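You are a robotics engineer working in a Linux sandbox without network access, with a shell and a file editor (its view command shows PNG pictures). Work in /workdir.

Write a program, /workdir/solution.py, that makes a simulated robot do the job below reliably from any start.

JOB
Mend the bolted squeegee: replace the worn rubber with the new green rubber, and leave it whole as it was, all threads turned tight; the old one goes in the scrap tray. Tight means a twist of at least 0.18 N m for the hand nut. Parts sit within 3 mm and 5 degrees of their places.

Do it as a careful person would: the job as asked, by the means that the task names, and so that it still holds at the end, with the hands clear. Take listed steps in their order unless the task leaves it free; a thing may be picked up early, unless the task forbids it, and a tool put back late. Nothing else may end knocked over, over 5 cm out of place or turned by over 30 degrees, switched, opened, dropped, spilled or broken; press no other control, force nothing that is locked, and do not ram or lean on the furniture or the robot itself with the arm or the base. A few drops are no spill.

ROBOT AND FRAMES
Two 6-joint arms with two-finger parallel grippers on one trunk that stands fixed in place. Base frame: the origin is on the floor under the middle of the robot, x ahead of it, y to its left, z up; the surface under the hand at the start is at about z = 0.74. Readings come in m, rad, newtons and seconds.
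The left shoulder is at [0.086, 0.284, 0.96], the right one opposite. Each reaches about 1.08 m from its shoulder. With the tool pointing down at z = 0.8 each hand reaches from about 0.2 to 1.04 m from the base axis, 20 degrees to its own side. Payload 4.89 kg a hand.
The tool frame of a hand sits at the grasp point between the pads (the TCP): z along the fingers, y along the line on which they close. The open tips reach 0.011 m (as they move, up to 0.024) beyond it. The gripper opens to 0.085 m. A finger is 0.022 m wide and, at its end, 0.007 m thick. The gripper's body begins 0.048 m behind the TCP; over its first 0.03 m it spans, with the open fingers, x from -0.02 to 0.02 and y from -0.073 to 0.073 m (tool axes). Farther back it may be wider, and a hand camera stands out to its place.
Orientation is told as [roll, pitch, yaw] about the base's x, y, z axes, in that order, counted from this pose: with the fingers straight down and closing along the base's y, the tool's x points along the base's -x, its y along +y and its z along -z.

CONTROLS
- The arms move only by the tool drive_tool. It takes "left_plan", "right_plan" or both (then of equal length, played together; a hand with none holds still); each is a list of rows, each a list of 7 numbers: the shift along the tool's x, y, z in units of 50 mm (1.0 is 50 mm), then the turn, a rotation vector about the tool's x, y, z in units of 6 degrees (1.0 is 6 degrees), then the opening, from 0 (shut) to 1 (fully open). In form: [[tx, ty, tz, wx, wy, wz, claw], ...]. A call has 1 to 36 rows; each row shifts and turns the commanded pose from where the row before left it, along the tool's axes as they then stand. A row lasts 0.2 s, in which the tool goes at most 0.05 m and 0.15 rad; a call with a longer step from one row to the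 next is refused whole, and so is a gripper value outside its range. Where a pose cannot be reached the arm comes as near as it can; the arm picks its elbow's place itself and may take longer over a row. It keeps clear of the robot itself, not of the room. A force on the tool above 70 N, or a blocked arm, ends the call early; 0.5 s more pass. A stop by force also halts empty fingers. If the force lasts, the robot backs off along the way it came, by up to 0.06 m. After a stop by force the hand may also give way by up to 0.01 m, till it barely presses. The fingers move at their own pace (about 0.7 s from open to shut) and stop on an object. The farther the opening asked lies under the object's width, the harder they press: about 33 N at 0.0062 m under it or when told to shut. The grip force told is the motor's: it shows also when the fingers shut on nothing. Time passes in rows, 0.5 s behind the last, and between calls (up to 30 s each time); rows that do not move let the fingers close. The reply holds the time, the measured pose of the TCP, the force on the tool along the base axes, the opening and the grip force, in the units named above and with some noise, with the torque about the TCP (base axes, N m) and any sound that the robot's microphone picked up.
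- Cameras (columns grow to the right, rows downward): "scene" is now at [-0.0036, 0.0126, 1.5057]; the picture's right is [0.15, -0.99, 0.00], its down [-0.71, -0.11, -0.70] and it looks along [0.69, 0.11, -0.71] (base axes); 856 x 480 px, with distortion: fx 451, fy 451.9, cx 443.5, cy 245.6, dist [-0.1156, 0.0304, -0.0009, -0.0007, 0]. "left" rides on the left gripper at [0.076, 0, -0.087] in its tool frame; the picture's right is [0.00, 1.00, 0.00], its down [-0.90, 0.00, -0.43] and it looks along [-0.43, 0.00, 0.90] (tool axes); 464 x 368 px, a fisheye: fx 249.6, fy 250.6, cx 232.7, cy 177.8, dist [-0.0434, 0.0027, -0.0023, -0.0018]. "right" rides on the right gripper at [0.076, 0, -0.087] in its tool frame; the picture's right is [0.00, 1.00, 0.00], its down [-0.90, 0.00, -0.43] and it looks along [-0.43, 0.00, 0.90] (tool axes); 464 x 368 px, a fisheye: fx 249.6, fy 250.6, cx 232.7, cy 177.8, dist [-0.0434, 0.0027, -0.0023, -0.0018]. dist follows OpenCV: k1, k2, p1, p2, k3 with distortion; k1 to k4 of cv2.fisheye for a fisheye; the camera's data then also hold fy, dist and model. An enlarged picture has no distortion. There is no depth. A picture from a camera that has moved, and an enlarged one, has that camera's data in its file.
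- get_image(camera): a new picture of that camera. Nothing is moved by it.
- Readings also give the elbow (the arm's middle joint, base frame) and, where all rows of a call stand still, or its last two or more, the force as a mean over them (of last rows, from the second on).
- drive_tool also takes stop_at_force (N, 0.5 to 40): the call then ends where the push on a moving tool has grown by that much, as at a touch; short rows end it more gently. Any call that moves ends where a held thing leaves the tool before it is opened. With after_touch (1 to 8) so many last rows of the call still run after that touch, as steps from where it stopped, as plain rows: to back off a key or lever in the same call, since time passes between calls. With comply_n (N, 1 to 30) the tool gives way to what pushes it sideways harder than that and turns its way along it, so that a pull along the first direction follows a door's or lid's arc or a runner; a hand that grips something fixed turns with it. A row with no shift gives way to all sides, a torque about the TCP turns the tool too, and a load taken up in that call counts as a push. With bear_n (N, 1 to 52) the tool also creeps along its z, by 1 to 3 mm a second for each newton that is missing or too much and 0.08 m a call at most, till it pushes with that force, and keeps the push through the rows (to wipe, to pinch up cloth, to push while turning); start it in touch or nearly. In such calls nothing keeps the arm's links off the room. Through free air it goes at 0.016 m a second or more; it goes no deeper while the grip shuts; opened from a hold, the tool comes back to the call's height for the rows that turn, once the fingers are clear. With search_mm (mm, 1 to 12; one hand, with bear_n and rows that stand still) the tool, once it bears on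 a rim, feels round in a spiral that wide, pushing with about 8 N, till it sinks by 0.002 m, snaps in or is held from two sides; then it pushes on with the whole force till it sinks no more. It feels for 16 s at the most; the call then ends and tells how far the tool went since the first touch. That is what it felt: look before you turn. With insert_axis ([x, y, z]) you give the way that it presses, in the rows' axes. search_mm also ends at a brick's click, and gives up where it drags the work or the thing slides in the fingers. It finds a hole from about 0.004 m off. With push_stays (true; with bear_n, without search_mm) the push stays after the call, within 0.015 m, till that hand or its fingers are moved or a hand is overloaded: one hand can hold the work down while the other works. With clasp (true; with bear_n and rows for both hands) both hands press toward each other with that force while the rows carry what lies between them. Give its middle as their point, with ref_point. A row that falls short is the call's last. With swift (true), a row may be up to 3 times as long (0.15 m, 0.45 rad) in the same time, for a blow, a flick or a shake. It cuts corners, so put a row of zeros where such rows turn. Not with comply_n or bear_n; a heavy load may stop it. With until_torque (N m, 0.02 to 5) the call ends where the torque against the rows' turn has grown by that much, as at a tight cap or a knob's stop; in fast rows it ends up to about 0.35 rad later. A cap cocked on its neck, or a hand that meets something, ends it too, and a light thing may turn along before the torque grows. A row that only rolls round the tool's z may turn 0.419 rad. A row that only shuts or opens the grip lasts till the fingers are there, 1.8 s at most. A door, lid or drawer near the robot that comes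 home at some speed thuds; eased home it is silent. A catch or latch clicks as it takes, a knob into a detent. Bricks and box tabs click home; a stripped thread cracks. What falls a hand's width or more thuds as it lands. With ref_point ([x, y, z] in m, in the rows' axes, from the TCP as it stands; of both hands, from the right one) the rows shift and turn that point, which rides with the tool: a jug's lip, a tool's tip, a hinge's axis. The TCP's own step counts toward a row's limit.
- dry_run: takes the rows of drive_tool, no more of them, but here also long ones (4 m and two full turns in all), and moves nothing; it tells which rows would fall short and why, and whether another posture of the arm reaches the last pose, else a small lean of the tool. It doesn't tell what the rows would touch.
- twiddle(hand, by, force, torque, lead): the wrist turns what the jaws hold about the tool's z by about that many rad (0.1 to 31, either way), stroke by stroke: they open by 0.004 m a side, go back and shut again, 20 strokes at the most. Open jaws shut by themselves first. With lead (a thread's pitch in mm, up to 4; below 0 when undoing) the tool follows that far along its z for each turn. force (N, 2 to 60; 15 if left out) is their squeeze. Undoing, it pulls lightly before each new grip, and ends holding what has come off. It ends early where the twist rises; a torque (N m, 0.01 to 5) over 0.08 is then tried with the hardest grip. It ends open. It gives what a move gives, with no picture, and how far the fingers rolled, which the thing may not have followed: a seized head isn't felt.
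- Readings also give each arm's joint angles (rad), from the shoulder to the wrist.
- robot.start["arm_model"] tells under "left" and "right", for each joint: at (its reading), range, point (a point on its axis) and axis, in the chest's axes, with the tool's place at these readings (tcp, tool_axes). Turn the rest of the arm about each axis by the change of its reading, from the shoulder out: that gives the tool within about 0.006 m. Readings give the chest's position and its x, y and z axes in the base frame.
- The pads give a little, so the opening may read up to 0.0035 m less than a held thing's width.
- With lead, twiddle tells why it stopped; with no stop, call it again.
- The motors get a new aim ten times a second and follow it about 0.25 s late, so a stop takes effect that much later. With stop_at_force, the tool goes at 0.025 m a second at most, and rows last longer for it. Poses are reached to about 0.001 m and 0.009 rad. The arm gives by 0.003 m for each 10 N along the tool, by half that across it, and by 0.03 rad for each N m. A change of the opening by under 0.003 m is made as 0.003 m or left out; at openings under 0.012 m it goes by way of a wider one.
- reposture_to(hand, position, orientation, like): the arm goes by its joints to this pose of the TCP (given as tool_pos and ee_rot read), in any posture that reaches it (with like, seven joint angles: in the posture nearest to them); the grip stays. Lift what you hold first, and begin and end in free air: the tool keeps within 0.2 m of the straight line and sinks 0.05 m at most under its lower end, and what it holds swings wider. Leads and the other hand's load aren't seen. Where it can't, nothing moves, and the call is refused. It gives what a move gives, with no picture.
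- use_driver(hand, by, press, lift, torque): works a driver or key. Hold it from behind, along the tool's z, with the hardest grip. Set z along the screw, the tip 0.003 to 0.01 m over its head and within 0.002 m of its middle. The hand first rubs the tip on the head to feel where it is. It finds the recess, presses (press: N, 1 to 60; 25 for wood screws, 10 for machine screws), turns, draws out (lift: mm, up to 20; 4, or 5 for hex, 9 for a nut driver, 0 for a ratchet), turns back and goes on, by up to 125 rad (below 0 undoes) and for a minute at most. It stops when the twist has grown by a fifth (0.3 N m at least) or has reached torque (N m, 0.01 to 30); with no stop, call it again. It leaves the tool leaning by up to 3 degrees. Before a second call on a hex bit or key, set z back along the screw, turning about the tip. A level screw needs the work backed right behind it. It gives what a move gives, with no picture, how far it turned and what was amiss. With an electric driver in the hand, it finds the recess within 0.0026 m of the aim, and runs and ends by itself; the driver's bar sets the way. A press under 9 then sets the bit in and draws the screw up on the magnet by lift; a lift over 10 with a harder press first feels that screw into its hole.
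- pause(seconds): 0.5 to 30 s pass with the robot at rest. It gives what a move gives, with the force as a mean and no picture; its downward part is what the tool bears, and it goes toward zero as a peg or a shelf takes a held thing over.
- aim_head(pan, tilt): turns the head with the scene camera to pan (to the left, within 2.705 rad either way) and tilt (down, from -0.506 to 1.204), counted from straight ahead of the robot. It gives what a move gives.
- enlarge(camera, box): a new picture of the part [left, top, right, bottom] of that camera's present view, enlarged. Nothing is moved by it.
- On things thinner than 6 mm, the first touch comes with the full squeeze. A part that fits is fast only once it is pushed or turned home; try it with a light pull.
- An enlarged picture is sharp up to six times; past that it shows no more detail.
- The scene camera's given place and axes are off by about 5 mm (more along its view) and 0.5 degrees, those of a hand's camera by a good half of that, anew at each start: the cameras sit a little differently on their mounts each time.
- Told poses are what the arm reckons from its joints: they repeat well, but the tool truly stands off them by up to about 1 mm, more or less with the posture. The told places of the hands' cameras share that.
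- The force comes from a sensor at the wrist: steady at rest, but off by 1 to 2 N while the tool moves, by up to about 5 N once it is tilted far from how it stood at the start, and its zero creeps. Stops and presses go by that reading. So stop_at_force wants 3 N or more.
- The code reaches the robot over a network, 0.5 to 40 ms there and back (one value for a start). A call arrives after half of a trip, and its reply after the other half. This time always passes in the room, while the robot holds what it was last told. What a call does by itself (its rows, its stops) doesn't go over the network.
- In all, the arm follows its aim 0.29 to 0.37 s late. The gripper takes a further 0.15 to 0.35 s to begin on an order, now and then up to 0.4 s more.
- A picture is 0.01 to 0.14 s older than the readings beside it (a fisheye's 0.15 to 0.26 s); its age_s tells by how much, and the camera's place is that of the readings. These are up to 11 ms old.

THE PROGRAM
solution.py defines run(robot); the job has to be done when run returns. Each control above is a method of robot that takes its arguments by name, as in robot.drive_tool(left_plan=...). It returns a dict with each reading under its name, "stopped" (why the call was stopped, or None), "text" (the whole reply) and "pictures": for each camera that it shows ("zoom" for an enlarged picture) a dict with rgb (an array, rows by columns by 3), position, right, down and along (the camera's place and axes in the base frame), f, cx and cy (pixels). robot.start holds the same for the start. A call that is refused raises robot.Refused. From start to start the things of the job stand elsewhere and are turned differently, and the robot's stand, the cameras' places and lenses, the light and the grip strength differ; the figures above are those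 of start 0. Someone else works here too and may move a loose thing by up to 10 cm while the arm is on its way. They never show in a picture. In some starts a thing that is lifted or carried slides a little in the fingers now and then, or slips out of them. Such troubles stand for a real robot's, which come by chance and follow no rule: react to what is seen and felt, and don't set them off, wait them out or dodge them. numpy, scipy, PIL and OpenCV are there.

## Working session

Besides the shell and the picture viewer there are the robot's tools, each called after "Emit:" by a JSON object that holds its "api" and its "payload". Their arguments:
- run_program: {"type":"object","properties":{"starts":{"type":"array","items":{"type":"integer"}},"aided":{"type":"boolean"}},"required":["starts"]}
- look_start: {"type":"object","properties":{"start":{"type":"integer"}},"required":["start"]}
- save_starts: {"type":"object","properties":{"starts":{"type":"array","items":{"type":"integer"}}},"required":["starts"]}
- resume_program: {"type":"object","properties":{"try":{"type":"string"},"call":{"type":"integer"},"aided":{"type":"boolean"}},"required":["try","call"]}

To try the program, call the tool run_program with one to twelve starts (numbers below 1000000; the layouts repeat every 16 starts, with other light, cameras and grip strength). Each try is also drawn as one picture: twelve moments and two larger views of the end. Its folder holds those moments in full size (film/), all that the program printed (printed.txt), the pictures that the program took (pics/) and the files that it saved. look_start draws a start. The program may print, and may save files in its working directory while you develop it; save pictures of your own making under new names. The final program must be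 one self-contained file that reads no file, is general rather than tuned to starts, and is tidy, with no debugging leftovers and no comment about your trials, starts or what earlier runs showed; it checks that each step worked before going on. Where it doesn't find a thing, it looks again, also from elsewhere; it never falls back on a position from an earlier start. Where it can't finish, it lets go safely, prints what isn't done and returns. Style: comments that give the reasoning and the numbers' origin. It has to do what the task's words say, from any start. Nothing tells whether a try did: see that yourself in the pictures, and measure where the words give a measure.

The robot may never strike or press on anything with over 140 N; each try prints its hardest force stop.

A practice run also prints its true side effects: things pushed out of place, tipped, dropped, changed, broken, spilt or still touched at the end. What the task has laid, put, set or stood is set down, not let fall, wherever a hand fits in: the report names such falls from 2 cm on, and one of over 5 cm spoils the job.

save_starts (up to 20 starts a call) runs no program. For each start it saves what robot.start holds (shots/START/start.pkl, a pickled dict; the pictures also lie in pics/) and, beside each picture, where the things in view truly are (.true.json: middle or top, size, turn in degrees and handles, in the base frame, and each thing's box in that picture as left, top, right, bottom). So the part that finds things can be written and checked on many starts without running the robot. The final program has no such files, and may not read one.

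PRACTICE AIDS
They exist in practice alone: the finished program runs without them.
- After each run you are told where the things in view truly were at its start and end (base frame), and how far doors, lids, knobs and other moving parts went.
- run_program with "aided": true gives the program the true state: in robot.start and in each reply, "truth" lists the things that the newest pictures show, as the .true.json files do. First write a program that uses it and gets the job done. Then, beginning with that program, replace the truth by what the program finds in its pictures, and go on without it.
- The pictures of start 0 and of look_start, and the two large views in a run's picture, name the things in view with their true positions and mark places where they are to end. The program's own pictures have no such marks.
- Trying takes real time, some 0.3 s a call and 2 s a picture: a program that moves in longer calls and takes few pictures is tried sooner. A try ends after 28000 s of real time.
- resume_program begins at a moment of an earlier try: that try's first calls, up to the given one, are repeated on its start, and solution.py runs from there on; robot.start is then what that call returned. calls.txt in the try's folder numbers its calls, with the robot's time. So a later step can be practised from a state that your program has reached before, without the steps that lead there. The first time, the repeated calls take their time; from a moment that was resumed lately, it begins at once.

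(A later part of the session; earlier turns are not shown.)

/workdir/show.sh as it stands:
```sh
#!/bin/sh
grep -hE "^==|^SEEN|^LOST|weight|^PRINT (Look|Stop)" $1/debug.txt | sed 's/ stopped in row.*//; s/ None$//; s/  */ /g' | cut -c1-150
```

```bash
cd /workdir && sed -n 1,400p src/e_job.py
```

```text
# ---------------------------------------------------------------------------
# The job
# ---------------------------------------------------------------------------

PITCH = 1 * MM       # of the M6 studs
NUT_OPENING = 0.036  # 5 mm of room on either side of a nut
HALF_TURN = level([0, 0, 0], math.pi)

# How far a fit may move a part: along its x, y, z, and about them.
LYING = np.array([0.01, 0.01, 0, 0, 0, 0.1])
LOOSE = np.array([0.02, 0.02, 0.02, 0.25, 0.25, 0.2])
HELD_STRIP = np.array([0.005, 0.0007, 0.004, 0.005, 0.08, 0.01])
HELD_NUT = np.array([0.003, 0.003, 0, 0, 0, 0.1])
MOUNT = np.array([0.004] * 3 + [0.008] * 3)


class Part:
    def __init__(self, name, shape, seat=(0, 0, 0)):
        self.name, self.shape, self.box = name, shape, shape[0].box
        squeeze = 0.96 if shape is GREEN or shape is WORN else 1  # the grip narrows rubber by 2 mm
        self.held_shape = [prism._replace(points=prism.points * [1, squeeze]) for prism in shape]
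        self.size = self.box[1] - self.box[0]
        self.seat = pose_of(np.multiply(seat, MM))  # its place on the squeegee
        self.pose = None
        self.is_nut = shape is NUT


def lobe_turns(pose):
    """A nut's pose at all its turns: the lobes repeat every 72 degrees."""
    return [pose @ level([0, 0, 0], angle) for angle in np.radians(range(-36, 36, 8))]


def squared(grasp, by_edge=False):
    """A strip's pose in the tool frame as the flat pads force it: between them, and parallel to them."""
    along, pads = unit(grasp[:3, 0] * [1, 0, 1]), np.array([0, np.sign(grasp[1, 2 if by_edge else 1]), 0])
    across = np.cross(pads, along) if by_edge else pads
    return pose_of(grasp[:3, 3] * [1, 0, 1], np.column_stack([along, across, np.cross(along, across)]))


class Job:
    def __init__(self, robot):
        self.robot = robot
        self.left, self.right = Hand(robot, "left"), Hand(robot, "right")
        self.table = 0.74  # as the task gives it, until it is felt
        self.squeegee, self.tray = Part("squeegee", HANDLE), Part("scrap tray", TRAY)
        self.worn, self.green = Part("worn rubber", WORN, (0, -11, 7)), Part("green rubber", GREEN, (0, -11, 7))
        self.bar = Part("clamp bar", BAR, (0, 0, 15))
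        self.nuts = [Part(f"hand nut {n + 1}", NUT, (x, 0, 25)) for n, x in enumerate(STUDS)]
        self.parts = [self.squeegee, self.tray, self.worn, self.green, self.bar, *self.nuts]
        self.stack = [self.worn, self.bar, *self.nuts]  # what sits on the studs
        self.bare = self.places = None                  # map of the bare table

    @property
    def clear(self):
        """A level 5 mm over the highest thing that is passed: a nut on its stud."""
        return self.table + 46 * MM

    def note(self, part, pose):
        part.pose = pose
        if part is self.squeegee:
            for rider in self.stack:
                rider.pose = pose @ rider.seat

    # -- finding things -----------------------------------------------------

    def park(self, hand):
        """Out to the side, where the hand hides nothing from the head camera."""
        hand.travel(pose_of([0.52, 0.52 * hand.sign, self.table + 0.25], DOWN), self.clear)

    def candidates(self, view, part, near, span):
        """Rough poses of a part in a view, best first."""
        view.screens = view.gripper
        poses = [pose for _, pose in find(view, part.shape[0], near, span)]
        if part.is_nut:
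            others = [nut.pose[:2, 3] for nut in self.nuts if nut is not part]
            poses = [pose for pose in poses if min(norm(others - pose[:2, 3], axis=1)) > 0.015]
        if part is self.squeegee:
            # The blue grip looks the same from both sides; the plate lies where the wood is covered.
            plate = np.array([[x, y, 7] for x in range(-100, 101, 10) for y in (-10, 0, 10, 20)]) * MM
            about_grip = level(2 * part.box.mean(axis=0) * [1, 1, 0], math.pi)
            poses = [min((pose, pose @ about_grip),
                         key=lambda p: sample(view.maps["wood"], view.project(carried(p, plate))[None]).mean())
                     for pose in poses]
        elif part.pose is not None:
            poses = [max((pose, pose @ HALF_TURN), key=lambda p: p[:3, 0] @ part.pose[:3, 0]) for pose in poses]
        return poses

    def survey(self, parts, near, span, choice=0):
        """Find parts with the head camera, turning the head for those that it does not see."""
        pan, tilt = self.robot.start["head pan, tilt"]
        missing = list(parts)
        for aside in (0, 0.35, -0.35):
            if aside or self.bare is not None:
                self.robot.aim_head(pan=pan + aside, tilt=tilt)
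            view = View(self.robot.get_image(camera="scene")["pictures"]["scene"])
            if self.bare is None:
                wood, _, self.places = view.plan("wood", near, span, 0.01)
                self.bare = cv2.medianBlur((wood > 0.5).astype(np.uint8), 3)
            for part in list(missing):
                poses = self.candidates(view, part, near, span)
                if poses:
                    self.note(part, poses[choice % len(poses)])
                    missing.remove(part)
            if not missing:
                return
        raise GiveUp("cannot find the " + " or the ".join(part.name for part in missing))

    def measure(self, views, part, guess, freedom, reach=14.0, mount_freedom=np.zeros(6)):
        """Fit a part to views, leaving out what the other parts hide."""
        known = part.pose
        if part is self.squeegee:
            self.note(part, guess)
        for view in views:
            view.screens = view.gripper + [(other.pose, other.box) for other in self.parts
                                           if other is not part and other is not self.tray and other.pose is not None]
        self.note(part, known)
        found = fit(views, part.shape, guess, freedom, reach, mount_freedom)
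        if part.is_nut:
            found = fit(views, part.shape, likeliest(views, part.shape, lobe_turns(found.pose)), freedom, 5.0)
        DEBUG(self, views, part, found)
        return found

    def sunken(self, pose):
        """Whether a pose lies in the table or in the squeegee's plate, which looks much like the bar."""
        x, y, z = carried(inv(self.squeegee.pose), pose[:3, 3])
        low, high = HANDLE[1].box
        return z < (high[2] if low[0] < x < high[0] and low[1] < y < high[1] else 0) - 4 * MM

    def recognise(self, hand, views, part, freedom, reach=14.0):
        """Measure a part where it is thought to be, or else wherever the last view shows it best."""
        def measured(guesses):
            fits = [self.measure(views, part, guess, freedom, reach, MOUNT * (hand.mount_error is None)) for guess in guesses]
            return [found.pose for found in fits if found.share > 0.6 and found.whole and not (freedom[2] and self.sunken(found.pose))]

        poses = measured([part.pose])
        if not poses or freedom[2] and apart(poses[0], part.pose, part.box) > 8 * MM and not part.is_nut:
            # A part that fell may lie on the table, on the rubber or the tray, or on top of the studs.
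            for height in (0, 0.015, 0.033) if freedom[2] else (0,):
                near = at_height(part.pose, self.table + height)
                poses += measured([near] * bool(freedom[2]) + self.candidates(views[-1], part, near[:3, 3], 0.16)[:2])
        if poses:
            self.note(part, likeliest(views, part.shape, poses))
        return bool(poses)

    def search(self, hand, part, attempt, last_seen):
        """A part is not where it was: look from higher up, from the other side, and with the head."""
        print(f"Looking for the {part.name}.")
        near = np.array([*last_seen[:2, 3], self.table])
        if attempt >= 2:
            if not hand.load:
                self.park(hand)
            return self.survey([part], near, 0.25, attempt - 2)
        above = pose_of(near + (0.1 if hand.load else 0.18) * UP, DOWN)
        hand.travel(hand.leaned(hand.with_wrist(above, -1.2 * attempt)), self.clear)
        poses = self.candidates(hand.look(), part, near, 0.2)
        if poses:
            self.note(part, poses[0])

    def sight(self, hand, part, vantage, opening=None):
        """Measure a part that lies level, from the tool pose vantage(), until it is where it was thought."""
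        misses, last_seen = 0, part.pose
        for _ in range(8):
            before = part.pose
            hand.travel(vantage(), self.clear, opening)
            view = hand.look()
            if hand.load:
                hand.load.pose = view.tool @ hand.grasp
            if not self.recognise(hand, [view], part, LYING):
                self.search(hand, part, misses, last_seen)
                misses += 1
            elif apart(before, part.pose, part.box) < 0.012:
                return view
        raise GiveUp(f"cannot make out the {part.name}")

    def over(self, hand, pose, height, spin=0.0, then=None):
        """The tool pose at a height over a part, closing across it: of the two ways round, the
        one that leaves the wrist more room, there and where the part is to go then."""
        grips = [pose_of([0, 0, height], turn((spin + half) * UP) @ DOWN) for half in (0, math.pi)]
        places = [pose] if then is None else [pose, then]
        return pose @ min(grips, key=lambda grip: max(abs(hand.wrist(place @ grip)) for place in places)
                          + 0.2 * abs(hand.wrist(pose @ grip) - hand.wrist(hand.aim)))

    def inspect(self, hand, part, then=None):
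        """Measure a loose part's whole pose, however it lies, from across it and from along it."""
        misses, last_seen = 0, part.pose
        for _ in range(8):
            flat, views = level(part.pose[:3, 3], yaw_of(part.pose)), []
            for height, spin in ((0.1, math.pi / 2), (0.075, 0)):
                hand.travel(hand.leaned(self.over(hand, flat, height, spin, None if spin else then)), self.clear, OPEN)
                views.append(hand.look())
            if not self.recognise(hand, views, part, LOOSE, 14.0 if part.is_nut else 30.0):
                self.search(hand, part, misses, last_seen)
                misses += 1
                continue
            if part is self.green:  # its holes tell which way round it lies
                part.pose = likeliest(views, part.shape, [part.pose, part.pose @ HALF_TURN])
            # The tilt is measured to about a millimetre over the part's width.
            if tilt_of(part.pose) < 2 * MM / part.size[1]:
                part.pose = level(part.pose[:3, 3], yaw_of(part.pose))
                if abs(part.pose[2, 3] - self.table) < 2.5 * MM:  # the table was felt, which is surer
                    part.pose = self.measure(views, part, at_height(part.pose, self.table), LYING, 0).pose
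            if apart(flat, level([*part.pose[:2, 3], flat[2, 3]], yaw_of(part.pose)), part.box) < 0.04:
                return views
        raise GiveUp(f"cannot make out the {part.name}")

    def feel_table(self):
        """Touch the bare table with shut fingers: all heights count from there."""
        hand = self.left
        spot = self.free_spot(self.nuts[0], self.squeegee.pose[:3, 3], [hand])
        hand.travel(pose_of(spot[:3, 3] + 0.055 * UP, DOWN), self.clear, 0.0)
        if not hand.move(at_height(hand.aim, self.table - 0.005), 1.7 * MM, stop_at_force=3):
            raise GiveUp("cannot feel the table")
        self.table = hand.pose[2, 3] - finger_reach(0)
        LOG("table", self.table, hand.force)
        for part in (self.squeegee, self.tray):
            self.note(part, at_height(part.pose, self.table))

    def calibrate(self, hand, part):
        """Learn how the camera really sits on the hand (it is told to about 3 mm only).

        Seen with the wrist turned four ways, a part that lies still agrees with itself
        only for the right mounting."""
        for _ in range(3):
            self.sight(hand, part, lambda: hand.leaned(self.over(hand, part.pose, 0.12)), OPEN)
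            middle, views, mounts = carried(part.pose, part.box.mean(axis=0) * [0, 0.5, 0]), [], []
            first = (hand.wrist(hand.aim) + 0.9 * math.pi) % (math.pi / 2) - 0.9 * math.pi
            for quarter in range(4):
                for height, aside in ((0.105, 0.02), (0.075, -0.02))[::1 if quarter % 2 else -1]:
                    tool = hand.with_wrist(pose_of(middle + height * UP, DOWN), min(first + quarter * math.pi / 2, WRIST_RANGE))
                    hand.move(hand.leaned(nudged(tool, [0, aside, 0, 0, 0, 0])), 0.03, rest=3)
                    views.append(hand.look())
                    mounts.append(inv(hand.pose) @ views[-1].told)
            found = self.measure(views, part, part.pose, LYING, 20.0, MOUNT)
            if found.share > 0.7:
                hand.mount_error = found.mount if hand.mount_error is None else hand.mount_error @ found.mount
                hand.mount = pose_of(np.mean(mounts, axis=0)[:3, 3], Rotation.from_matrix(np.array(mounts)[:, :3, :3]).mean().as_matrix())
                LOG("mount", hand.mount[:3, 3] * 1000, hand.mount_error[:3, 3] * 1000, np.degrees(turn_of(hand.mount_error[:3, :3])))
                return self.note(part, found.pose)
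        raise GiveUp(f"the {hand.side} camera's pictures do not agree")

    def free_spot(self, part, near, hands):
        """The bare place nearest to a point where a part can lie, lengthwise along y, with room for the fingers."""
        free = self.bare.copy()
        for other in self.parts:
            if other is not part and other.pose is not None:
                grow = [0.03, 0.055, 0] if other is self.green and other not in self.stack else [0.012, 0.012, 0]
                for prism in other.shape:
                    if prism.box is not None:
                        outline = carried(other.pose, corners(prism.box + np.outer([-1, 1], grow)))
                        cells = np.round((outline - self.places[0, 0])[:, :2] / 0.01).astype(np.int32)
                        cv2.fillConvexPoly(free, cv2.convexHull(cells), 0)
        room = [int((part.size[0] + 0.06) / 0.02) * 2 + 1, int((part.size[1] + 0.08) / 0.02) * 2 + 1]
        spots = self.places[cv2.erode(free, np.ones(room), borderValue=0) > 0]
        for spot in spots[np.argsort(norm(spots - near, axis=1))]:
            if spot[0] < self.squeegee.pose[0, 3] + 0.03 and all(hand.reaches(pose_of(spot + [0.03, 0, 0.15], DOWN)) for hand in hands):
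                return level([*spot[:2], self.table], -math.pi / 2)
        raise GiveUp(f"no room on the table for the {part.name}")

    # -- taking and setting down ----------------------------------------------

    def tcp_height(self, part):
        """The TCP's height over a part's underside when the tips hold it just clear of what it lies on."""
        return finger_reach(part.size[1]) + (3.5 if part.is_nut else 1.5) * MM

    def over_stud(self, nut, height):
        """The tool over a stud, turned so that the camera has the blue grip in full view beneath it."""
        hand = self.left
        tool = self.squeegee.pose @ nut.seat @ pose_of([0, 0, height], turn(-math.pi / 2 * UP) @ DOWN)
        return hand.with_wrist(tool, np.clip(hand.wrist(tool), -WRIST_RANGE, WRIST_RANGE))

    def locate(self, hand, part, then=None):
        if part in self.stack:
            self.sight(hand, self.squeegee, lambda: hand.leaned(self.over(hand, part.pose, 0.075)), part.size[1] + 0.012)
        else:
            self.inspect(hand, part, then)

    def strip_grip(self, hand, part, then, along, by_edge):
        """The tool's pose and opening for a strip, so far along it: by its sides, or by its upper edge."""
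        section, facing = part.box * [0, 1, 1] + [along, 0, 0], part.pose
        if by_edge:
            upper = np.sign(part.pose[2, 1])
            section[:, 1] = upper * (part.size[1] / 2 - np.array([0.016, 0]))
            facing = nudged(facing, [0, 0, 0, -upper * math.pi / 2, 0, 0])
        # A little less tilted than the strip, the tool has its upper finger well down over the edge.
        tool = uprighted(self.over(hand, facing, 0.0, then=then), 0.75)
        _, across, deep = carried(inv(tool) @ part.pose, corners(section)).T
        opening = np.ptp(across) + 0.012
        tool = nudged(tool, [tool[:3, 0] @ (carried(part.pose, section.mean(axis=0)) - tool[:3, 3]), across.mean(),
                             deep.max() - self.tcp_height(part), 0, 0, 0])
        # With the tool tilted, the lower finger would reach the table first.
        tips = carried(tool, [[0, side * (opening / 2 + 7 * MM), finger_reach(opening)] for side in (-1, 1)])
        return nudged(tool, [0, 0, min(0.0, tips[:, 2].min() - self.table - MM), 0, 0, 0]), opening

    def pick(self, hand, part, then, attempt):
        """Take a part that has just been measured, and lift it clear.

        Where the fingers found no room before, a nut is taken from another direction, and a strip midway
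        between two holes.  A strip that leans steeply on something is pinched by its upper edge."""
        askew, narrowest = tilt_of(part.pose) > 0.06, part.size[1] - 5 * MM
        if part.is_nut:
            tool, opening = pose_of(part.pose[:3, 3] + self.tcp_height(part) * UP, DOWN), part.size[1] + 0.012
            # Leaning to reach it, the jaws stay level only with the wrist at zero.
            wrist = hand.wrist(hand.aim) if hand.reaches(shifted(tool, 0.04 * UP)) else 0.0
            tool = hand.with_wrist(tool, wrist - math.copysign(0.6 * (attempt % 5), wrist))
        else:
            along = (0.0, 0.037, -0.037)[attempt % 4]
            by_edge = abs(math.asin(part.pose[2, 1])) > (0.6 if attempt % 3 else 1.0)
            tool, opening = self.strip_grip(hand, part, then, along, by_edge)
            askew = askew or along != 0
            if askew:
                narrowest = part.size[2] - 3 * MM
        tool = hand.leaned(tool, 0.04)
        start = nudged(tool, [0, 0, -0.05 if askew else -0.035, 0, 0, 0])
        if norm(start[:2, 3] - hand.aim[:2, 3]) > 0.01 or abs(hand.wrist(start) - hand.wrist(hand.aim)) > 0.2:
            hand.travel(start, self.clear + 0.015 * askew, opening)
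        else:
            hand.move(start, 0.01, opening, rest=2)
        idle = hand.force
        hand.move(tool, 4 * MM, stop_at_force=5)
        if norm(hand.pose[:3, 3] - tool[:3, 3]) > 4 * MM:
            raise Lost(f"the fingers met something beside the {part.name}")
        if not askew or hand.close_gently(idle):
            hand.grip(0.0)
        if hand.opening or not narrowest < hand.gap < part.size[1] + 3 * MM:
            raise Lost(f"the fingers did not close on the {part.name}")
        self.hold(hand, part)
        if part.is_nut:  # its height is known only while it stands on the table
            self.check_grasp(hand, hand.look())
        taken_at = hand.aim
        self.lift(hand)
        LOG("  weight", part.name, round(idle[2] - hand.force[2], 2), "gap", hand.gap, "attempt", attempt)
        # No part weighs over 2 N, and the reading is good to about 1 N.
        if idle[2] - hand.force[2] > 4.5:
            hand.move(taken_at, 3 * MM, stop_at_force=10)
            self.let_go(hand)
            raise Lost(f"the {part.name} is caught on something")
        if askew:
            self.put_aside(hand)
            raise Lost(f"the {part.name} was laid flat, to be taken squarely")
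        if not part.is_nut:
            self.check_grasp(hand, hand.look())

    def hugs_tray(self, part):
        """Whether a strip lies flat so close to the tray that the open fingers would straddle its wall."""
        fingers = [[along, side * (part.size[1] / 2 + 0.016), 0] for along in (-0.05, 0.05) for side in (-1, 1)]
        inside = np.all(np.abs(carried(inv(self.tray.pose) @ part.pose, fingers)[:, :2]) < self.tray.box[1, :2], axis=1)
        return inside.any() and not inside.all() and carried(part.pose, corners(part.box))[:, 2].max() < self.table + 0.015

    def drag(self, hand, part, attempt):
        """Slide a strip that leaves the fingers no room away from its nearest neighbour, with shut fingers
        pressed on its top: sideways on the table, else lengthwise; if that does nothing, the other way."""
        on_table = carried(part.pose, corners(part.box))[:, 2].min() < self.table + 5 * MM
        away = min(((part.pose - other.pose)[:3, 3] for other in self.parts
                    if not (other is part or other.is_nut or other in self.stack)), key=norm)
        way = unit(part.pose[:3, 1 if on_table else 0] * [1, 1, 0])
        way *= math.copysign(0.03 if on_table else 0.045, way @ away) * (-1 if attempt % 8 == 7 else 1)
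        top = level(carried(part.pose, part.size[2] * UP), yaw_of(part.pose))
        tool = hand.leaned(self.over(hand, top, finger_reach(0)))
        hand.travel(shifted(tool, 0.025 * UP), self.clear + 0.015, 0.0)
        hand.move(shifted(tool, -8 * MM * UP), 1.5 * MM, stop_at_force=4)
        hand.move(shifted(hand.aim, -2.5 * MM * UP), 3 * MM)  # about 8 N, by the arm's give
        hand.move(shifted(hand.aim, way), 4 * MM, stop_at_force=15)
        raise Lost(f"the {part.name} was slid aside, to make room for the fingers")

    def hold(self, hand, part):
        """Note that the fingers have shut on a part, which centres it between them."""
        grasp = inv(hand.pose) @ part.pose
        hand.load, hand.width = part, hand.gap
        hand.grasp = shifted(grasp, [0, -grasp[1, 3], 0]) if part.is_nut else squared(grasp, hand.gap < 0.6 * part.size[1])
        if part in self.stack:
            self.stack.remove(part)

    def lift(self, hand):
        """Slowly and straight up, levelling the part, so that it comes off the studs without catching."""
        held = hand.aim @ hand.grasp
        tool = hand.leaned(uprighted(level(held[:3, 3], yaw_of(held)) @ inv(hand.grasp)), 0)
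        hand.move(hand.leaned(hand.hanging(tool, max(hand.aim[2, 3] - hand.overhang(hand.aim), self.clear)), 0), 3 * MM, rest=2)

    def check_grasp(self, hand, view):
        """Measure how the held part sits in the fingers now.  Tells whether that was clear."""
        part, shape = hand.load, hand.load.held_shape
        part.pose = view.tool @ hand.grasp
        view.screens = view.gripper
        if part.is_nut:
            freedom, guesses = HELD_NUT, lobe_turns(fit([view], shape, part.pose, HELD_NUT, 8.0).pose)
        else:
            # A held strip's ends are out of the picture.  Its sides give its distance to about 2 %;
            # its holes tell that better, and they alone tell how far along it is held.
            taken = view.tool @ squared(hand.grasp)
            sides = fit([view], shape[:1], taken, HELD_STRIP, 12.0).pose
            distances = [taken] + [shifted(sides, share * (sides[:3, 3] - view.pose[:3, 3])) for share in np.arange(-0.03, 0.031, 0.01)]
            freedom, guesses = HELD_STRIP, [pose @ pose_of([along * MM, 0, 0]) for pose in distances for along in np.arange(-15, 15.1, 0.75)]
        found = fit([view], shape, likeliest([view], shape if part.is_nut else shape[1:], guesses), freedom, 0)
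        DEBUG(self, [view], part, found, held=inv(view.tool) @ found.pose, was=hand.grasp)
        if found.share > 0.5:
            part.pose, hand.grasp = found.pose, inv(view.tool) @ found.pose
        return found.share > 0.5

    def let_go(self, hand):
        """Open round the part, and draw the fingers straight back from it."""
```

```bash
cd /workdir && sed -n 401,760p src/e_job.py; cat src/z_debug.py; cat inject.py
```

```text
        part, hand.load = hand.load, None
        if part:
            part.pose = hand.pose @ hand.grasp
        hand.grip(min(OPEN, hand.gap + 0.012))
        hand.move(nudged(hand.aim, [0, 0, -0.03, 0, 0, 0]), 6 * MM)

    def set_down(self, hand, floor):
        """Lower the held part until it touches, and let go if that is at the level expected."""
        drop = hand.aim[2, 3] - hand.overhang(hand.aim) - floor
        if drop > 0.015 and hand.move(shifted(hand.aim, (0.012 - drop) * UP), 5 * MM, stop_at_force=3):
            return False
        hand.move(hand.hanging(hand.aim, floor - 8 * MM), 1.5 * MM, stop_at_force=3)
        self.let_go(hand)
        return True

    def put_aside(self, hand, near=None, hands=None):
        """Lay the held part on the bare table."""
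        part = hand.load
        self.lift(hand)
        for _ in range(3):
            spot = self.free_spot(part, (hand.pose[:3, 3] if near is None else near) * [1, 1, 0] + self.table * UP, hands or [hand])
            if part.is_nut:
                spot = level(spot[:3, 3], yaw_of(hand.aim @ hand.grasp))
            else:
                spot = min((spot, spot @ HALF_TURN), key=lambda p: abs(hand.wrist(p @ inv(hand.grasp)) - hand.wrist(hand.aim)))
            hand.travel(hand.hanging(uprighted(spot @ inv(hand.grasp)), self.clear - 6 * MM), self.clear)
            if self.set_down(hand, self.table):
                part.pose = level([*part.pose[:2, 3], self.table], yaw_of(part.pose))
                return
            self.bare[norm(self.places - spot[:3, 3], axis=-1) < 0.06] = 0
        raise GiveUp(f"no room on the table for the {part.name}")

    def recover(self, hand, trouble):
        """After a mishap: note where the part fell, open the fingers and lift them off."""
        print(f"Once more: {trouble}.")
        LOG("LOST", trouble, hand.reply["clock"], hand.pose[:3, 3], (hand.reply["stopped"] or "")[:60])
        if hand.load:
            fallen = hand.pose @ hand.grasp
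            hand.load.pose, hand.load = level([*fallen[:2, 3], self.table + 0.015], yaw_of(fallen)), None
            hand.grip(0.0)
            if hand.gap > 4 * MM:  # it has only tipped over between the fingers
                hand.move(hand.hanging(hand.aim, self.table), 3 * MM, stop_at_force=3)
        if hand.gap > 4 * MM:
            hand.grip(min(OPEN, hand.gap + 0.01))
        hand.move(hand.leaned(shifted(hand.aim, 0.03 * UP), 0), 0.01)

    def bring(self, hand, part, put, arrived=None, then=None):
        """Take a part and put() it somewhere, till arrived() says so; if it is lost, find it and begin again."""
        attempt, balked_at = 0, None
        for _ in range(24):
            try:
                if hand.load is not part:
                    self.locate(hand, part, then)
                    if arrived and arrived():
                        return
                    again = balked_at is not None and norm(balked_at - part.pose[:3, 3]) < 0.015
                    attempt, balked_at = attempt + 1 if again else 0, part.pose[:3, 3]
                    if not part.is_nut and (attempt % 4 == 3 or self.hugs_tray(part)):
                        self.drag(hand, part, attempt)
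                    self.pick(hand, part, then, attempt)
                    balked_at = None
                put()
                if not arrived:
                    return
            except Lost as trouble:
                if hand.load:
                    balked_at = None
                self.recover(hand, trouble)
        raise GiveUp(f"cannot get the {part.name} to its place")

    # -- onto the studs -------------------------------------------------------

    def line_up(self, part, taken):
        """Measure the held part and the squeegee in one picture, which cancels most of the camera's
        errors.  Gives the reading of the tool's pose with the part's holes right on the studs' tops."""
        hand = self.left

        def tool_at(height):
            place = self.squeegee.pose @ at_height(part.seat, height)
            if part.is_nut:
                place = level(place[:3, 3], yaw_of(self.over_stud(part, 0) @ hand.grasp))
            return place @ inv(hand.grasp)

        for _ in range(3):
            view = self.sight(hand, self.squeegee, lambda: tool_at(STUD_TOP + 0.012))
            clear = self.check_grasp(hand, view)
            # One picture does not tell a nut that slid up from one that slid sideways.
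            slid = part.is_nut and norm((hand.grasp - taken)[:3, 3]) > 1.2 * MM
            if slid or not clear or tilt_of(hand.grasp) > 0.15:
                self.put_aside(hand)
                raise Lost(f"the {part.name} has shifted in the fingers")
            if apart(view.tool @ hand.grasp, tool_at(STUD_TOP + 0.012) @ hand.grasp, part.box) < 3 * MM:
                break
        return hand.pose @ inv(view.tool) @ tool_at(STUD_TOP)

    def lower_onto_studs(self, part, depth):
        """Lower the held part till its underside is so far under the studs' tops.  Gives the tool's
        height at which it would touch them.

        The holes are 1.2 mm wider than the studs, about one step of the arm's joints.  A part that
        sits on the studs is lifted and tried again, on a spiral out to 2 mm."""
        hand, taken = self.left, self.left.grasp
        for attempt in range(18):
            if attempt % 6 == 0:
                goal = self.line_up(part, taken)
            radius, angle = 0.5 * MM * math.sqrt(max(0, attempt - 1)), 2.4 * attempt  # the golden angle spreads them evenly
            hand.home_in(shifted(goal, [radius * math.cos(angle), radius * math.sin(angle), 3 * MM]), part.size[0] / 3)
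            hand.move(shifted(hand.aim, (goal[2, 3] - depth - hand.pose[2, 3]) * UP), 1.2 * MM, stop_at_force=3.5)
            LOG("  sunk", attempt, round((goal[2, 3] - hand.pose[2, 3]) * 1000, 1), (hand.pose[:2, 3] - goal[:2, 3]) @ self.squeegee.pose[:2, :2] * 1000,
                round(math.degrees(wrap(yaw_of(hand.pose) - yaw_of(goal))), 2), hand.force, bool(hand.reply["stopped"]))
            if goal[2, 3] - hand.pose[2, 3] > 3.5 * MM:
                return goal[2, 3]
            hand.move(at_height(hand.aim, goal[2, 3] + (0.012 if attempt % 6 == 5 else 3 * MM)), 3 * MM)
        self.put_aside(hand)
        raise Lost(f"the {part.name} does not go onto the studs")

    def fit_strip(self, part):
        """Put the rubber or the bar onto the studs, and see that it lies flat in its place."""
        hand = self.left

        def put():
            on_top = self.lower_onto_studs(part, 7 * MM)
            hand.move(at_height(hand.aim, on_top - STUD_TOP + part.seat[2, 3] - 4 * MM), 2 * MM, stop_at_force=5)
            LOG("  seated", (on_top - hand.pose[2, 3]) * 1000, hand.force, bool(hand.reply["stopped"]))
            self.let_go(hand)

        def seated():
            if norm(part.pose[:2, 3] - self.squeegee.pose[:2, 3]) > 0.04:
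                return False
            self.sight(hand, self.squeegee, lambda: self.over(hand, self.squeegee.pose @ part.seat, 0.075))
            seat = self.squeegee.pose @ part.seat
            ways = [part.pose] if part is self.green else [part.pose, part.pose @ HALF_TURN]
            LOG("  off seat", min(apart(pose, seat, part.box) for pose in ways) * 1000)
            return min(apart(pose, seat, part.box) for pose in ways) < 3 * MM

        self.bring(hand, part, put, seated, self.squeegee.pose)
        self.stack.append(part)
        self.note(self.squeegee, self.squeegee.pose)

    # -- the nuts -------------------------------------------------------------

    def regrip(self, nut, raised, wrist):
        """Open, turn the wrist back, centre on the stud anew and shut.  Gives the
        upward force and the twist that the sensor reads with open fingers."""
        hand = self.left
        hand.load = None
        back = hand.roll(hand.wrist(hand.aim) - wrist, 0.41, NUT_OPENING)
        hand.drive([(hand.aim, NUT_OPENING)] + back + back[-1:] * 3)
        idle = hand.force[2], hand.twist
        view = hand.look()
        found = self.measure([view], self.squeegee, self.squeegee.pose, LYING)
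        if found.share > 0.6:
            self.note(self.squeegee, found.pose)
        miss = carried(self.squeegee.pose @ nut.seat, (raised + self.tcp_height(nut)) * UP) - view.tool[:3, 3]
        LOG("  regrip", np.round(miss * 1000, 1), round(math.degrees(yaw_of(self.squeegee.pose)), 1), idle)
        steps = [(shifted(hand.aim, miss), NUT_OPENING)] if norm(miss) > 1.2 * MM else []
        hand.drive(steps + [(steps[0][0] if steps else hand.aim, 0.0)] * 2)
        if abs(hand.gap - nut.size[1] + 1.5 * MM) > 4 * MM:
            raise Lost(f"the fingers did not close on {nut.name}")
        return idle

    def pressed_turn(self, angle, pace, press, **stops):
        """Turn the held nut while pushing the squeegee onto the table, so that it does not turn along."""
        hand = self.left
        down = nudged(hand.aim, [0, 0, press, 0, 0, 0])
        hand.drive([(down, 0.0)] * 2)
        before = hand.wrist(hand.pose)
        stopped = hand.drive(hand.roll(angle, pace, 0.0, PITCH), **stops)
        LOG("  turn", round(before - hand.wrist(hand.pose), 2), hand.force, hand.reply["left_torque"], (hand.reply["stopped"] or "")[:70])
        return stopped, (before - hand.wrist(hand.pose)) / (2 * math.pi)

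    def straddle(self, nut):
        """Lower the open fingers round a nut on its stud."""
        hand = self.left
        self.sight(hand, self.squeegee, lambda: self.over_stud(nut, 0.055), 0.045)
        tool = hand.with_wrist(self.over_stud(nut, self.tcp_height(nut)), hand.wrist(hand.aim))
        hand.move(shifted(tool, 0.022 * UP), 0.01, NUT_OPENING)
        if hand.move(tool, 4 * MM, stop_at_force=5):
            raise Lost(f"the fingers met something beside {nut.name}")

    def unscrew(self, nut):
        """Turn the nut between the fingers off its stud; ends holding it."""
        hand, turns = self.left, 0.0
        while turns < 14:
            idle, _ = self.regrip(nut, min(turns, 6) * PITCH, -WRIST_RANGE)
            if turns == 0:
                turns -= self.pressed_turn(-1.2, 0.15, 4.5 * MM)[1]
                hand.drive([(nudged(hand.aim, [0, 0, -4.5 * MM, 0, 0, 0]), 0.0)])
            angle = WRIST_RANGE - hand.wrist(hand.aim)
            hand.drive(hand.roll(-angle, 0.41, 0.0, PITCH))
            turns += angle / (2 * math.pi)
            # The stud's thread stands 6 mm into the nut.  A nut that still holds lifts
            # the squeegee with it: about 5 N, against 0.1 N for the nut alone.
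            if turns > 5.6:
                rest = hand.aim
                hand.move(shifted(rest, 3 * MM * UP), 3 * MM, rest=4)
                LOG("  pull", turns, hand.force[2] - idle)
                if idle - hand.force[2] < 2:
                    nut.pose = at_height(nut.pose, hand.pose[2, 3] - self.tcp_height(nut))
                    self.hold(hand, nut)
                    return
                hand.move(rest, 3 * MM)
        raise GiveUp(f"{nut.name} does not come off")

    def take_off_nut(self, nut):
        hand = self.left
        for _ in range(4):
            try:
                self.straddle(nut)
                self.unscrew(nut)
                # Well in front of the squeegee no strip is carried over it, and so none can fall on it.
                front = np.array([self.squeegee.pose[0, 3] - 0.18, hand.pose[1, 3], 0])
                return self.bring(hand, nut, lambda: self.put_aside(hand, front))
            except Lost as trouble:
                self.recover(hand, trouble)
        raise GiveUp(f"cannot get hold of {nut.name}")

    def wrench(self, nut):
        """Turn a nut that has met the bar on in small steps, reading the twist at rest after each.
        Tells whether it got tight.

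        The aim is 0.3 N m: well over the 0.18 asked, and under the 0.5 at which the pads slip.
        From 0.2 on the twist rises steeply, so a nut that takes 0.3 rad more is left at that."""
        hand = self.left
        _, idle = self.regrip(nut, 0.0, WRIST_RANGE)
        hand.drive([(nudged(hand.aim, [0, 0, 5.5 * MM, 0, 0, 0]), 0.0)] * 2)
        twists = [0.0]
        while len(twists) < 30 and twists[-1] < 0.3 and sum(twist > 0.2 for twist in twists) < 6:
            hand.drive(hand.roll(0.05 if twists[-1] > 0.12 else 0.08, 0.1, 0.0) * 2)
            twists.append(hand.twist - idle)
        LOG("  wrench", np.array(twists), hand.force)
        hand.grip(NUT_OPENING)
        hand.move(nudged(hand.aim, [0, 0, -5.5 * MM, 0, 0, 0]), 3 * MM)
        return max(twists) > 0.22

    def tighten(self, nut):
        """Run down the nut between the fingers and turn it tight.  Tells whether it got tight."""
        turns = 0.0
        while turns < 10:
            self.regrip(nut, max(0.0, 6 - turns) * PITCH, WRIST_RANGE)
            # It meets the bar after about 6 turns; slower rows there stop the wrist sooner.
            met, turned = self.pressed_turn(2 * WRIST_RANGE, 0.3 if turns < 5 else 0.09, 4 * MM, until_torque=0.12)
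            if met and self.wrench(nut):
                return True
            turns += max(turned, 0.3)
        return False

    def is_down(self, nut):
        """Whether the picture shows a nut right down on the bar."""
        hand = self.left
        view = self.sight(hand, self.squeegee, lambda: self.over_stud(nut, 0.055), 0.045)
        view.screens = view.gripper
        seen = likeliest([view], nut.shape, [shifted(pose, up * MM * UP) for up in range(-1, 8) for pose in lobe_turns(nut.pose)])
        LOG("  nut up by", (seen[2, 3] - nut.pose[2, 3]) * 1000, agreement([view], nut.shape, seen))
        return seen[2, 3] - nut.pose[2, 3] < 2.5 * MM

    def screw_on(self, nut):
        """Set the held nut on its stud and tighten it; if it does not run down, take it off again."""
        hand = self.left
        self.lower_onto_studs(nut, 8 * MM)
        hand.load = None
        self.stack.append(nut)
        try:
            tight = self.tighten(nut)
        except Lost:
            self.stack.remove(nut)
            raise
        self.let_go(hand)
        if not (tight and self.is_down(nut)):
            self.take_off_nut(nut)
            raise Lost(f"{nut.name} did not take the thread")

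    # -- the tray -------------------------------------------------------------

    def scrap_worn_rubber(self):
        """The left hand lays it where both hands reach; the right one takes it on to the tray."""
        left, hand, worn, tray = self.left, self.right, self.worn, self.tray
        between = np.array([self.squeegee.pose[0, 3] - 0.1, self.squeegee.pose[1, 3] - 0.2, 0])
        self.bring(left, worn, lambda: self.put_aside(left, between, [left, hand]))
        self.park(left)
        self.calibrate(hand, worn)

        def above(along=0.0, nearer=0.0):
            place = shifted(tray.pose, -nearer * np.sign(tray.pose[0, 1]) * tray.pose[:3, 1])
            tool = min((place @ way @ inv(hand.grasp) for way in (np.eye(4), HALF_TURN)),
                       key=lambda p: abs(hand.wrist(p) - hand.wrist(hand.aim)))
            tool = at_height(nudged(tool, [along, 0, 0, 0, 0, 0]), self.clear + 0.02)
            tool = hand.leaned(tool, 0.025, tray.pose[:3, 0])
            return hand.hanging(tool, self.clear - 4 * MM)

        def put():
            # From beside it the rubber does not hide the tray, and from 50 mm along its end is in view.
            self.sight(hand, tray, lambda: above(0.05, 0.085))
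            hand.travel(above(), self.clear)
            if not self.set_down(hand, self.table + 4 * MM):
                self.put_aside(hand)

        def in_tray():
            if norm(worn.pose[:2, 3] - tray.pose[:2, 3]) > 0.12:
                return False
            self.sight(hand, tray, lambda: hand.leaned(nudged(self.over(hand, tray.pose, 0.1), [0.04, 0, 0, 0, 0, 0])))
            outline = carried(inv(tray.pose) @ worn.pose, corners(worn.box))
            LOG("  in tray", np.abs(outline).max(axis=0) * 1000)
            return np.all(np.abs(outline) < tray.box[1] - [0, 0, 8 * MM])

        self.bring(hand, worn, put, in_tray)
        self.park(hand)

    # -- all of it ------------------------------------------------------------

    def get_ready(self):
        for hand in (self.right, self.left):
            self.park(hand)
        self.survey([self.squeegee, self.green, self.tray], np.array([0.75, 0.1, self.table]), 0.6)
        self.feel_table()
        self.calibrate(self.left, self.squeegee)

    def withdraw(self):
        """Set down whatever is still held, and take the hands away."""
        for hand in (self.left, self.right):
            try:
                hand.aim = hand.pose
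                try:
                    if hand.load:
                        self.put_aside(hand)
                except (GiveUp, Lost):
                    if hand.load:
                        self.set_down(hand, self.table)
                self.let_go(hand)
                self.park(hand)
            except (GiveUp, Lost, self.robot.Refused) as trouble:
                print(f"The {hand.side} hand stays where it is: {trouble}.")

    def steps(self):
        left, bar = self.left, self.bar
        return [("look round", self.get_ready),
                *[(f"take off {nut.name}", lambda nut=nut: self.take_off_nut(nut)) for nut in self.nuts],
                ("take off the clamp bar", lambda: self.bring(left, bar, lambda: self.put_aside(left, left.pose[:3, 3] + [-0.1, 0.2, 0]))),
                ("put the worn rubber in the scrap tray", self.scrap_worn_rubber),
                ("put on the green rubber", lambda: self.fit_strip(self.green)),
                ("put on the clamp bar", lambda: self.fit_strip(bar)),
                *[(f"put on and tighten {nut.name}", lambda nut=nut: self.bring(left, nut, lambda: self.screw_on(nut))) for nut in self.nuts],
                ("take the hands away", lambda: self.park(left))]


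def run(robot):
    job = Job(robot)
    steps = job.steps()
    for number, (name, step) in enumerate(steps):
        LOG(f"== {name}", job.left.reply["clock"])
        try:
            step()
        except (GiveUp, Lost, robot.Refused) as trouble:
            print(f"Stopped: {trouble}.")
            print("Not done: " + "; ".join(name for name, _ in steps[number:]) + ".")
            job.withdraw()
            return
    print("The squeegee is mended.")
np.set_printoptions(precision=2, suppress=True, linewidth=200)
_n = [0]
def LOG(*a):
    with open('debug.txt', 'a') as f: print(*a, file=f)
def DEBUG(job, views, part, found, held=None, was=None):
    _n[0] += 1
    P = found.pose
    txt = f"  fit{_n[0]} {part.name} n{len(views)} share {found.share:.2f} {'' if found.whole else 'NOEND'} {P[:3,3]*1000} yaw {math.degrees(yaw_of(P)):.2f} tilt {math.degrees(tilt_of(P)):.1f}"
    if held is not None:
        D = inv(was) @ held
        txt += f" held {held[:3,3]*1000} change {D[:3,3]*1000} {np.degrees(turn_of(D[:3,:3]))}"
    LOG(txt)
    ims = []
    for v in views[-2:]:
        im = cv2.resize(np.ascontiguousarray(v.lens['rgb'][:, :, ::-1]), None, fx=2, fy=2, interpolation=cv2.INTER_CUBIC)
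        px = edges(v, part.shape, P).pixels
        for q in px: cv2.circle(im, (int(round((q[0] + .5) * 32 - 8)), int(round((q[1] + .5) * 32 - 8))), 16, (0, 255, 255), -1, cv2.LINE_AA, 4)
        ims.append(im)
    cv2.imwrite(f"fit{_n[0]:03d}.jpg", np.hstack(ims))

# ---- practice only: deliberate drops ----
import random
_drive, _look, _inspect = Hand.drive, Hand.look, Job.inspect
_rng, _drops, _truth = random.Random(), {}, [None]
RATE = {'nut': NUT_RATE, 'strip': STRIP_RATE}
def _inj_drive(self, steps, **stops):
    part = self.load
    if part and _drops.get(part.name, 0) < (2 if part.is_nut else 3 if 'worn' in part.name else 5) and self.reply['clock'] < 1900 and steps[0][1] == 0:
        for k, (pose, o) in enumerate(steps):
            P, job = pose @ self.grasp, _job[0]
            near = min(norm(P[:2, 3] - o.pose[:2, 3]) for o in (job.squeegee, job.tray)) < 0.17 or P[0, 3] > job.squeegee.pose[0, 3]
            near = near and (not part.is_nut or job.bar in job.stack and job.green in job.stack)
            if near and abs(self.grasp[2, 2]) > 0.9 and P[2, 3] > 0.74 + 0.036 and _rng.random() < RATE['nut' if part.is_nut else 'strip']:
                _drops[part.name] = _drops.get(part.name, 0) + 1
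                self.load = None
                wide = min(OPEN, part.size[1] + 0.014)
                if k and _drive(self, steps[:k]):
                    self.load = part; raise Lost('real slip')
                _drive(self, [(p, wide) for p, _ in steps[k:k + 3]] + [(steps[min(k + 2, len(steps) - 1)][0], wide)])
                self.load = part
                raise Lost(f"INJ {part.name}")
    return _drive(self, steps, **stops)
def _inj_look(self):
    robot = self.robot
    class R:
        def get_image(_, **k):
            r = robot.get_image(**k); _truth[0] = r.get('truth'); return r
    self.robot = R()
    try: return _look(self)
    finally: self.robot = robot
def _inj_inspect(self, hand, part, then=None):
    try: return _inspect(self, hand, part, then)
    finally:
        c = carried(part.pose, part.box.mean(axis=0)) * 1000
        ts = [t for t in _truth[0] or [] if t['name'] in part.name and 'centre' in t]
        t = min(ts, key=lambda t: norm(np.array(t['centre']) * 1000 - c)) if ts else None
        rel = inv(self.squeegee.pose) @ part.pose
        LOG("SEEN", part.name, "rel", np.round(rel[:3, 3] * 1000), round(math.degrees(yaw_of(rel))), "pitch", round(math.degrees(math.asin(part.pose[2, 0]))), "roll", round(math.degrees(math.asin(part.pose[2, 1]))),
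            *(("| off", np.round(np.array(t['centre']) * 1000 - c, 1), "true tilt", t['tilt']) if t else ("| no truth",)), "fit", _n[0])
Hand.drive, Hand.look, Job.inspect = _inj_drive, _inj_look, _inj_inspect
_print = print
def print(*a, **k):
    if k: return _print(*a, **k)
    LOG("PRINT", *a)
    if not str(a[0]).startswith(("Once", "Looking")): _print(*a)
_job, _init = [None], Job.__init__
def _inj_init(self, robot):
    _init(self, robot); _job[0] = self
Job.__init__ = _inj_init

_steps = Job.steps
if not RATE['nut']: Job.steps = lambda self: _steps(self)[:8]  # CUT
_read = Hand.read
def _inj_read(self, reply):
    _read(self, reply)
    t = reply.get('stopped') or ''
    if t and 'as much as was asked' not in t and 'torque' not in t: LOG("PRINT Stop!", reply['clock'], t[:110])
    if reply['clock'] > 2400 and not _drops.get('cut'):
        _drops['cut'] = 1; raise GiveUp("practice time is up")
Hand.read = _inj_read
```

```bash
cd /workdir && ./show.sh runs/029_start12 | tail -70
```

```text
LOST INJ green rubber 694.8 [0.84 0.17 0.81] 
SEEN green rubber rel [-49. 105. 19.] -25 pitch 4 roll -8 | off [ 0. -0.4 0. ] true tilt 9 fit 96
 weight green rubber 1.03 gap 0.0476 attempt 0
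LOST the green rubber was laid flat, to be taken squarely 748.6 [0.81 0.4 0.8 ] 
SEEN green rubber rel [-188. 225. 6.] -54 pitch 2 roll 7 | off [ 0.3 -0.1 0.4] true tilt 8 fit 106
 weight green rubber 1.31 gap 0.0476 attempt 0
PRINT Stop! 784.3
LOST the green rubber slipped out of the fingers 784.3 [0.81 0.4 0.79]
SEEN green rubber rel [-181. 228. 7.] -57 pitch 2 roll 10 | off [ 0.3 0. -0.6] true tilt 10 fit 116
 weight green rubber 0.77 gap 0.0479 attempt 0
LOST the green rubber was laid flat, to be taken squarely 826.2 [0.81 0.4 0.8 ] 
SEEN green rubber rel [-187. 225. 6.] -54 pitch 2 roll 7 | off [-0.2 0.1 0.1] true tilt 8 fit 126
LOST the fingers met something beside the green rubber 846.9 [0.81 0.36 0.78]
SEEN green rubber rel [-187. 225. 6.] -54 pitch 2 roll 8 | off [-0.2 -0.1 0.4] true tilt 8 fit 127
 weight green rubber 1.73 gap 0.0479 attempt 2
LOST the green rubber was laid flat, to be taken squarely 892.6 [0.81 0.48 0.8 ] 
SEEN green rubber rel [-212. 256. 5.] -54 pitch 1 roll 6 | off [0.1 0.2 0.1] true tilt 7 fit 137
 weight green rubber 0.78 gap 0.0479 attempt 0
LOST the green rubber was laid flat, to be taken squarely 932.0 [0.81 0.44 0.8 ] 
SEEN green rubber rel [-212. 257. 6.] -53 pitch 1 roll 6 | off [-0.3 -0.4 -0.1] true tilt 7 fit 147
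 weight green rubber 1.1 gap 0.0479 attempt 1
LOST the green rubber was laid flat, to be taken squarely 975.5 [0.81 0.36 0.81] 
SEEN green rubber rel [-185. 227. 6.] -52 pitch 2 roll 7 | off [ 0.1 -0.4 0.5] true tilt 8 fit 157
 weight green rubber 1.06 gap 0.0479 attempt 0
LOST the green rubber was laid flat, to be taken squarely 1014.9 [0.81 0.4 0.8 ] 
SEEN green rubber rel [-188. 225. 6.] -54 pitch 1 roll 7 | off [ 0. -0.2 -0.3] true tilt 8 fit 167
LOST the fingers met something beside the green rubber 1035.6 [0.81 0.36 0.77]
SEEN green rubber rel [-187. 226. 6.] -54 pitch 1 roll 7 | off [ 0.2 -0.4 -0.1] true tilt 7 fit 168
 weight green rubber 1.26 gap 0.0476 attempt 2
LOST the green rubber was laid flat, to be taken squarely 1079.2 [0.81 0.48 0.8 ] 
SEEN green rubber rel [-211. 257. 5.] -54 pitch 1 roll 6 | off [-0.2 0.2 -0.6] true tilt 7 fit 178
 weight green rubber 0.97 gap 0.0479 attempt 0
LOST the green rubber was laid flat, to be taken squarely 1117.3 [0.81 0.44 0.8 ] 
SEEN green rubber rel [-211. 258. 5.] -54 pitch 1 roll 6 | off [-0.3 0. -0.3] true tilt 7 fit 188
 weight green rubber 1.44 gap 0.0476 attempt 1
LOST the green rubber was laid flat, to be taken squarely 1161.9 [0.81 0.36 0.8 ] 
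SEEN green rubber rel [-186. 227. 6.] -52 pitch 1 roll 7 | off [ 0.1 -0.6 0.1] true tilt 7 fit 198
 weight green rubber 1.88 gap 0.0476 attempt 0
LOST the green rubber was laid flat, to be taken squarely 1202.5 [0.81 0.4 0.8 ] 
SEEN green rubber rel [-188. 225. 5.] -54 pitch 1 roll 7 | off [0. 0.2 0.5] true tilt 7 fit 208
 weight green rubber 1.66 gap 0.0476 attempt 1
LOST the green rubber was laid flat, to be taken squarely 1247.1 [0.81 0.36 0.8 ] 
SEEN green rubber rel [-187. 225. 5.] -54 pitch 1 roll 7 | off [ 0.2 -0.3 0.4] true tilt 7 fit 218
 weight green rubber 1.13 gap 0.0476 attempt 2
LOST the green rubber was laid flat, to be taken squarely 1291.5 [0.81 0.48 0.8 ] 
SEEN green rubber rel [-212. 258. 5.] -54 pitch 1 roll 6 | off [ 0.1 -0.5 -0.1] true tilt 6 fit 228
 weight green rubber 1.21 gap 0.0479 attempt 0
LOST the green rubber was laid flat, to be taken squarely 1331.0 [0.81 0.44 0.8 ] 
SEEN green rubber rel [-211. 257. 5.] -54 pitch 1 roll 6 | off [-0.2 -0.5 -0.4] true tilt 6 fit 238
 weight green rubber 1.81 gap 0.0476 attempt 1
LOST the green rubber was laid flat, to be taken squarely 1375.2 [0.81 0.36 0.8 ] 
SEEN green rubber rel [-188. 224. 5.] -53 pitch 1 roll 6 | off [-0.4 -0.3 0.3] true tilt 7 fit 248
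 weight green rubber 1.1 gap 0.0476 attempt 0
LOST the green rubber was laid flat, to be taken squarely 1416.5 [0.81 0.4 0.8 ] 
SEEN green rubber rel [-188. 226. 5.] -54 pitch 1 roll 7 | off [ 0.1 -0.4 0.4] true tilt 7 fit 258
 weight green rubber 1.27 gap 0.0479 attempt 1
LOST the green rubber was laid flat, to be taken squarely 1461.0 [0.81 0.36 0.8 ] 
SEEN green rubber rel [-188. 225. 5.] -53 pitch 1 roll 7 | off [-0.5 0.3 0.3] true tilt 7 fit 268
 weight green rubber 2.04 gap 0.0479 attempt 2
LOST the green rubber was laid flat, to be taken squarely 1505.6 [0.81 0.48 0.8 ] 
SEEN green rubber rel [-211. 258. 5.] -54 pitch 1 roll 6 | off [-0.5 0.1 -0.1] true tilt 6 fit 278
 weight green rubber 1.67 gap 0.0479 attempt 0
LOST the green rubber was laid flat, to be taken squarely 1545.3 [0.81 0.44 0.8 ] 
SEEN green rubber rel [-212. 257. 5.] -54 pitch 1 roll 6 | off [ 0.2 0. -0.2] true tilt 6 fit 288
 weight green rubber 1.48 gap 0.0476 attempt 1
LOST the green rubber was laid flat, to be taken squarely 1589.3 [0.81 0.36 0.8 ] 
SEEN green rubber rel [-188. 225. 5.] -53 pitch 1 roll 7 | off [-0.4 0.1 0.5] true tilt 7 fit 298
 weight green rubber 1.21 gap 0.0476 attempt 0
LOST the green rubber was laid flat, to be taken squarely 1630.4 [0.81 0.4 0.8 ] 
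PRINT Stopped: cannot get the green rubber to its place.
```

```bash
cd /workdir && ./show.sh runs/029_start9 | tail -25; echo ------; ./show.sh runs/029_start13 | tail -20; ls runs/029_start12 | head -5; ls runs/029_start12 | tail -8
```

```text
== put on the clamp bar 850.3
PRINT Looking for the clamp bar.
SEEN clamp bar rel [-323. -76. 0.] 2 pitch 0 roll 0 | off [0.1 0. 0.4] true tilt 0 fit 134
 weight clamp bar 1.99 gap 0.0239 attempt 0
LOST INJ clamp bar 892.0 [0.72 0.15 0.82] 
SEEN clamp bar rel [-41. -61. 0.] 1 pitch 0 roll 0 | off [ 0.1 -0.1 0.4] true tilt 0 fit 148
LOST the fingers met something beside the clamp bar 921.9 [0.67 0.19 0.77]
SEEN clamp bar rel [-41. -61. 0.] 1 pitch 0 roll 0 | off [ 0.3 -0. 0.4] true tilt 0 fit 150
LOST the fingers met something beside the clamp bar 942.8 [0.66 0.16 0.77]
SEEN clamp bar rel [-41. -61. 0.] 1 pitch 0 roll 0 | off [ 0.1 -0.2 0.4] true tilt 0 fit 152
 weight clamp bar 1.5 gap 0.0239 attempt 2
LOST INJ clamp bar 978.8 [0.64 0.3 0.82] 
SEEN clamp bar rel [-77. -79. 0.] -4 pitch 0 roll 0 | off [0. 0.4 0.4] true tilt 0 fit 163
 weight clamp bar 1.82 gap 0.0239 attempt 0
LOST INJ clamp bar 1010.1 [0.72 0.15 0.82] 
PRINT Looking for the clamp bar.
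PRINT Looking for the clamp bar.
PRINT Looking for the clamp bar.
PRINT Looking for the clamp bar.
PRINT Looking for the clamp bar.
PRINT Looking for the clamp bar.
PRINT Looking for the clamp bar.
PRINT Looking for the clamp bar.
SEEN clamp bar rel [57. 4. 0.] 1 pitch 0 roll 0 | off [-9.8 56.6 22.4] true tilt 90 fit 243
PRINT Stopped: cannot make out the clamp bar.
------
SEEN clamp bar rel [ 0. 1. 14.] 0 pitch 0 roll 0 | off [-0.3 -0.9 0.5] true tilt 0 fit 29
 weight clamp bar 1.57 gap 0.024 attempt 0
LOST INJ clamp bar 396.5 [0.68 0.36 0.81] 
SEEN clamp bar rel [ -66. -148. 0.] 32 pitch 0 roll 0 | off [ 0.2 -0.6 -0. ] true tilt 0 fit 43
 weight clamp bar 1.63 gap 0.024 attempt 0
== put the worn rubber in the scrap tray 446.7
LOST INJ worn rubber 464.7 [0.76 0.18 0.81] 
SEEN worn rubber rel [ 0. -11. 6.] 1 pitch 1 roll 3 | off [-1.1 -0.9 0.8] true tilt 0 fit 55
 weight worn rubber 1.49 gap 0.0485 attempt 0
LOST INJ worn rubber 492.5 [0.74 0.13 0.81] 
PRINT Looking for the worn rubber.
PRINT Looking for the worn rubber.
PRINT Looking for the worn rubber.
PRINT Looking for the worn rubber.
PRINT Looking for the worn rubber.
PRINT Looking for the worn rubber.
PRINT Looking for the worn rubber.
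PRINT Looking for the worn rubber.
SEEN worn rubber rel [64. -5. 0.] -7 pitch 0 roll 0 | off [22.8 41.1 19. ] true tilt 58 fit 110
PRINT Stopped: cannot make out the worn rubber.
calls.txt
debug.txt
film
film.png
fit001.jpg
fit294.jpg
fit295.jpg
fit296.jpg
fit297.jpg
fit298.jpg
pics
printed.txt
solution.py
```

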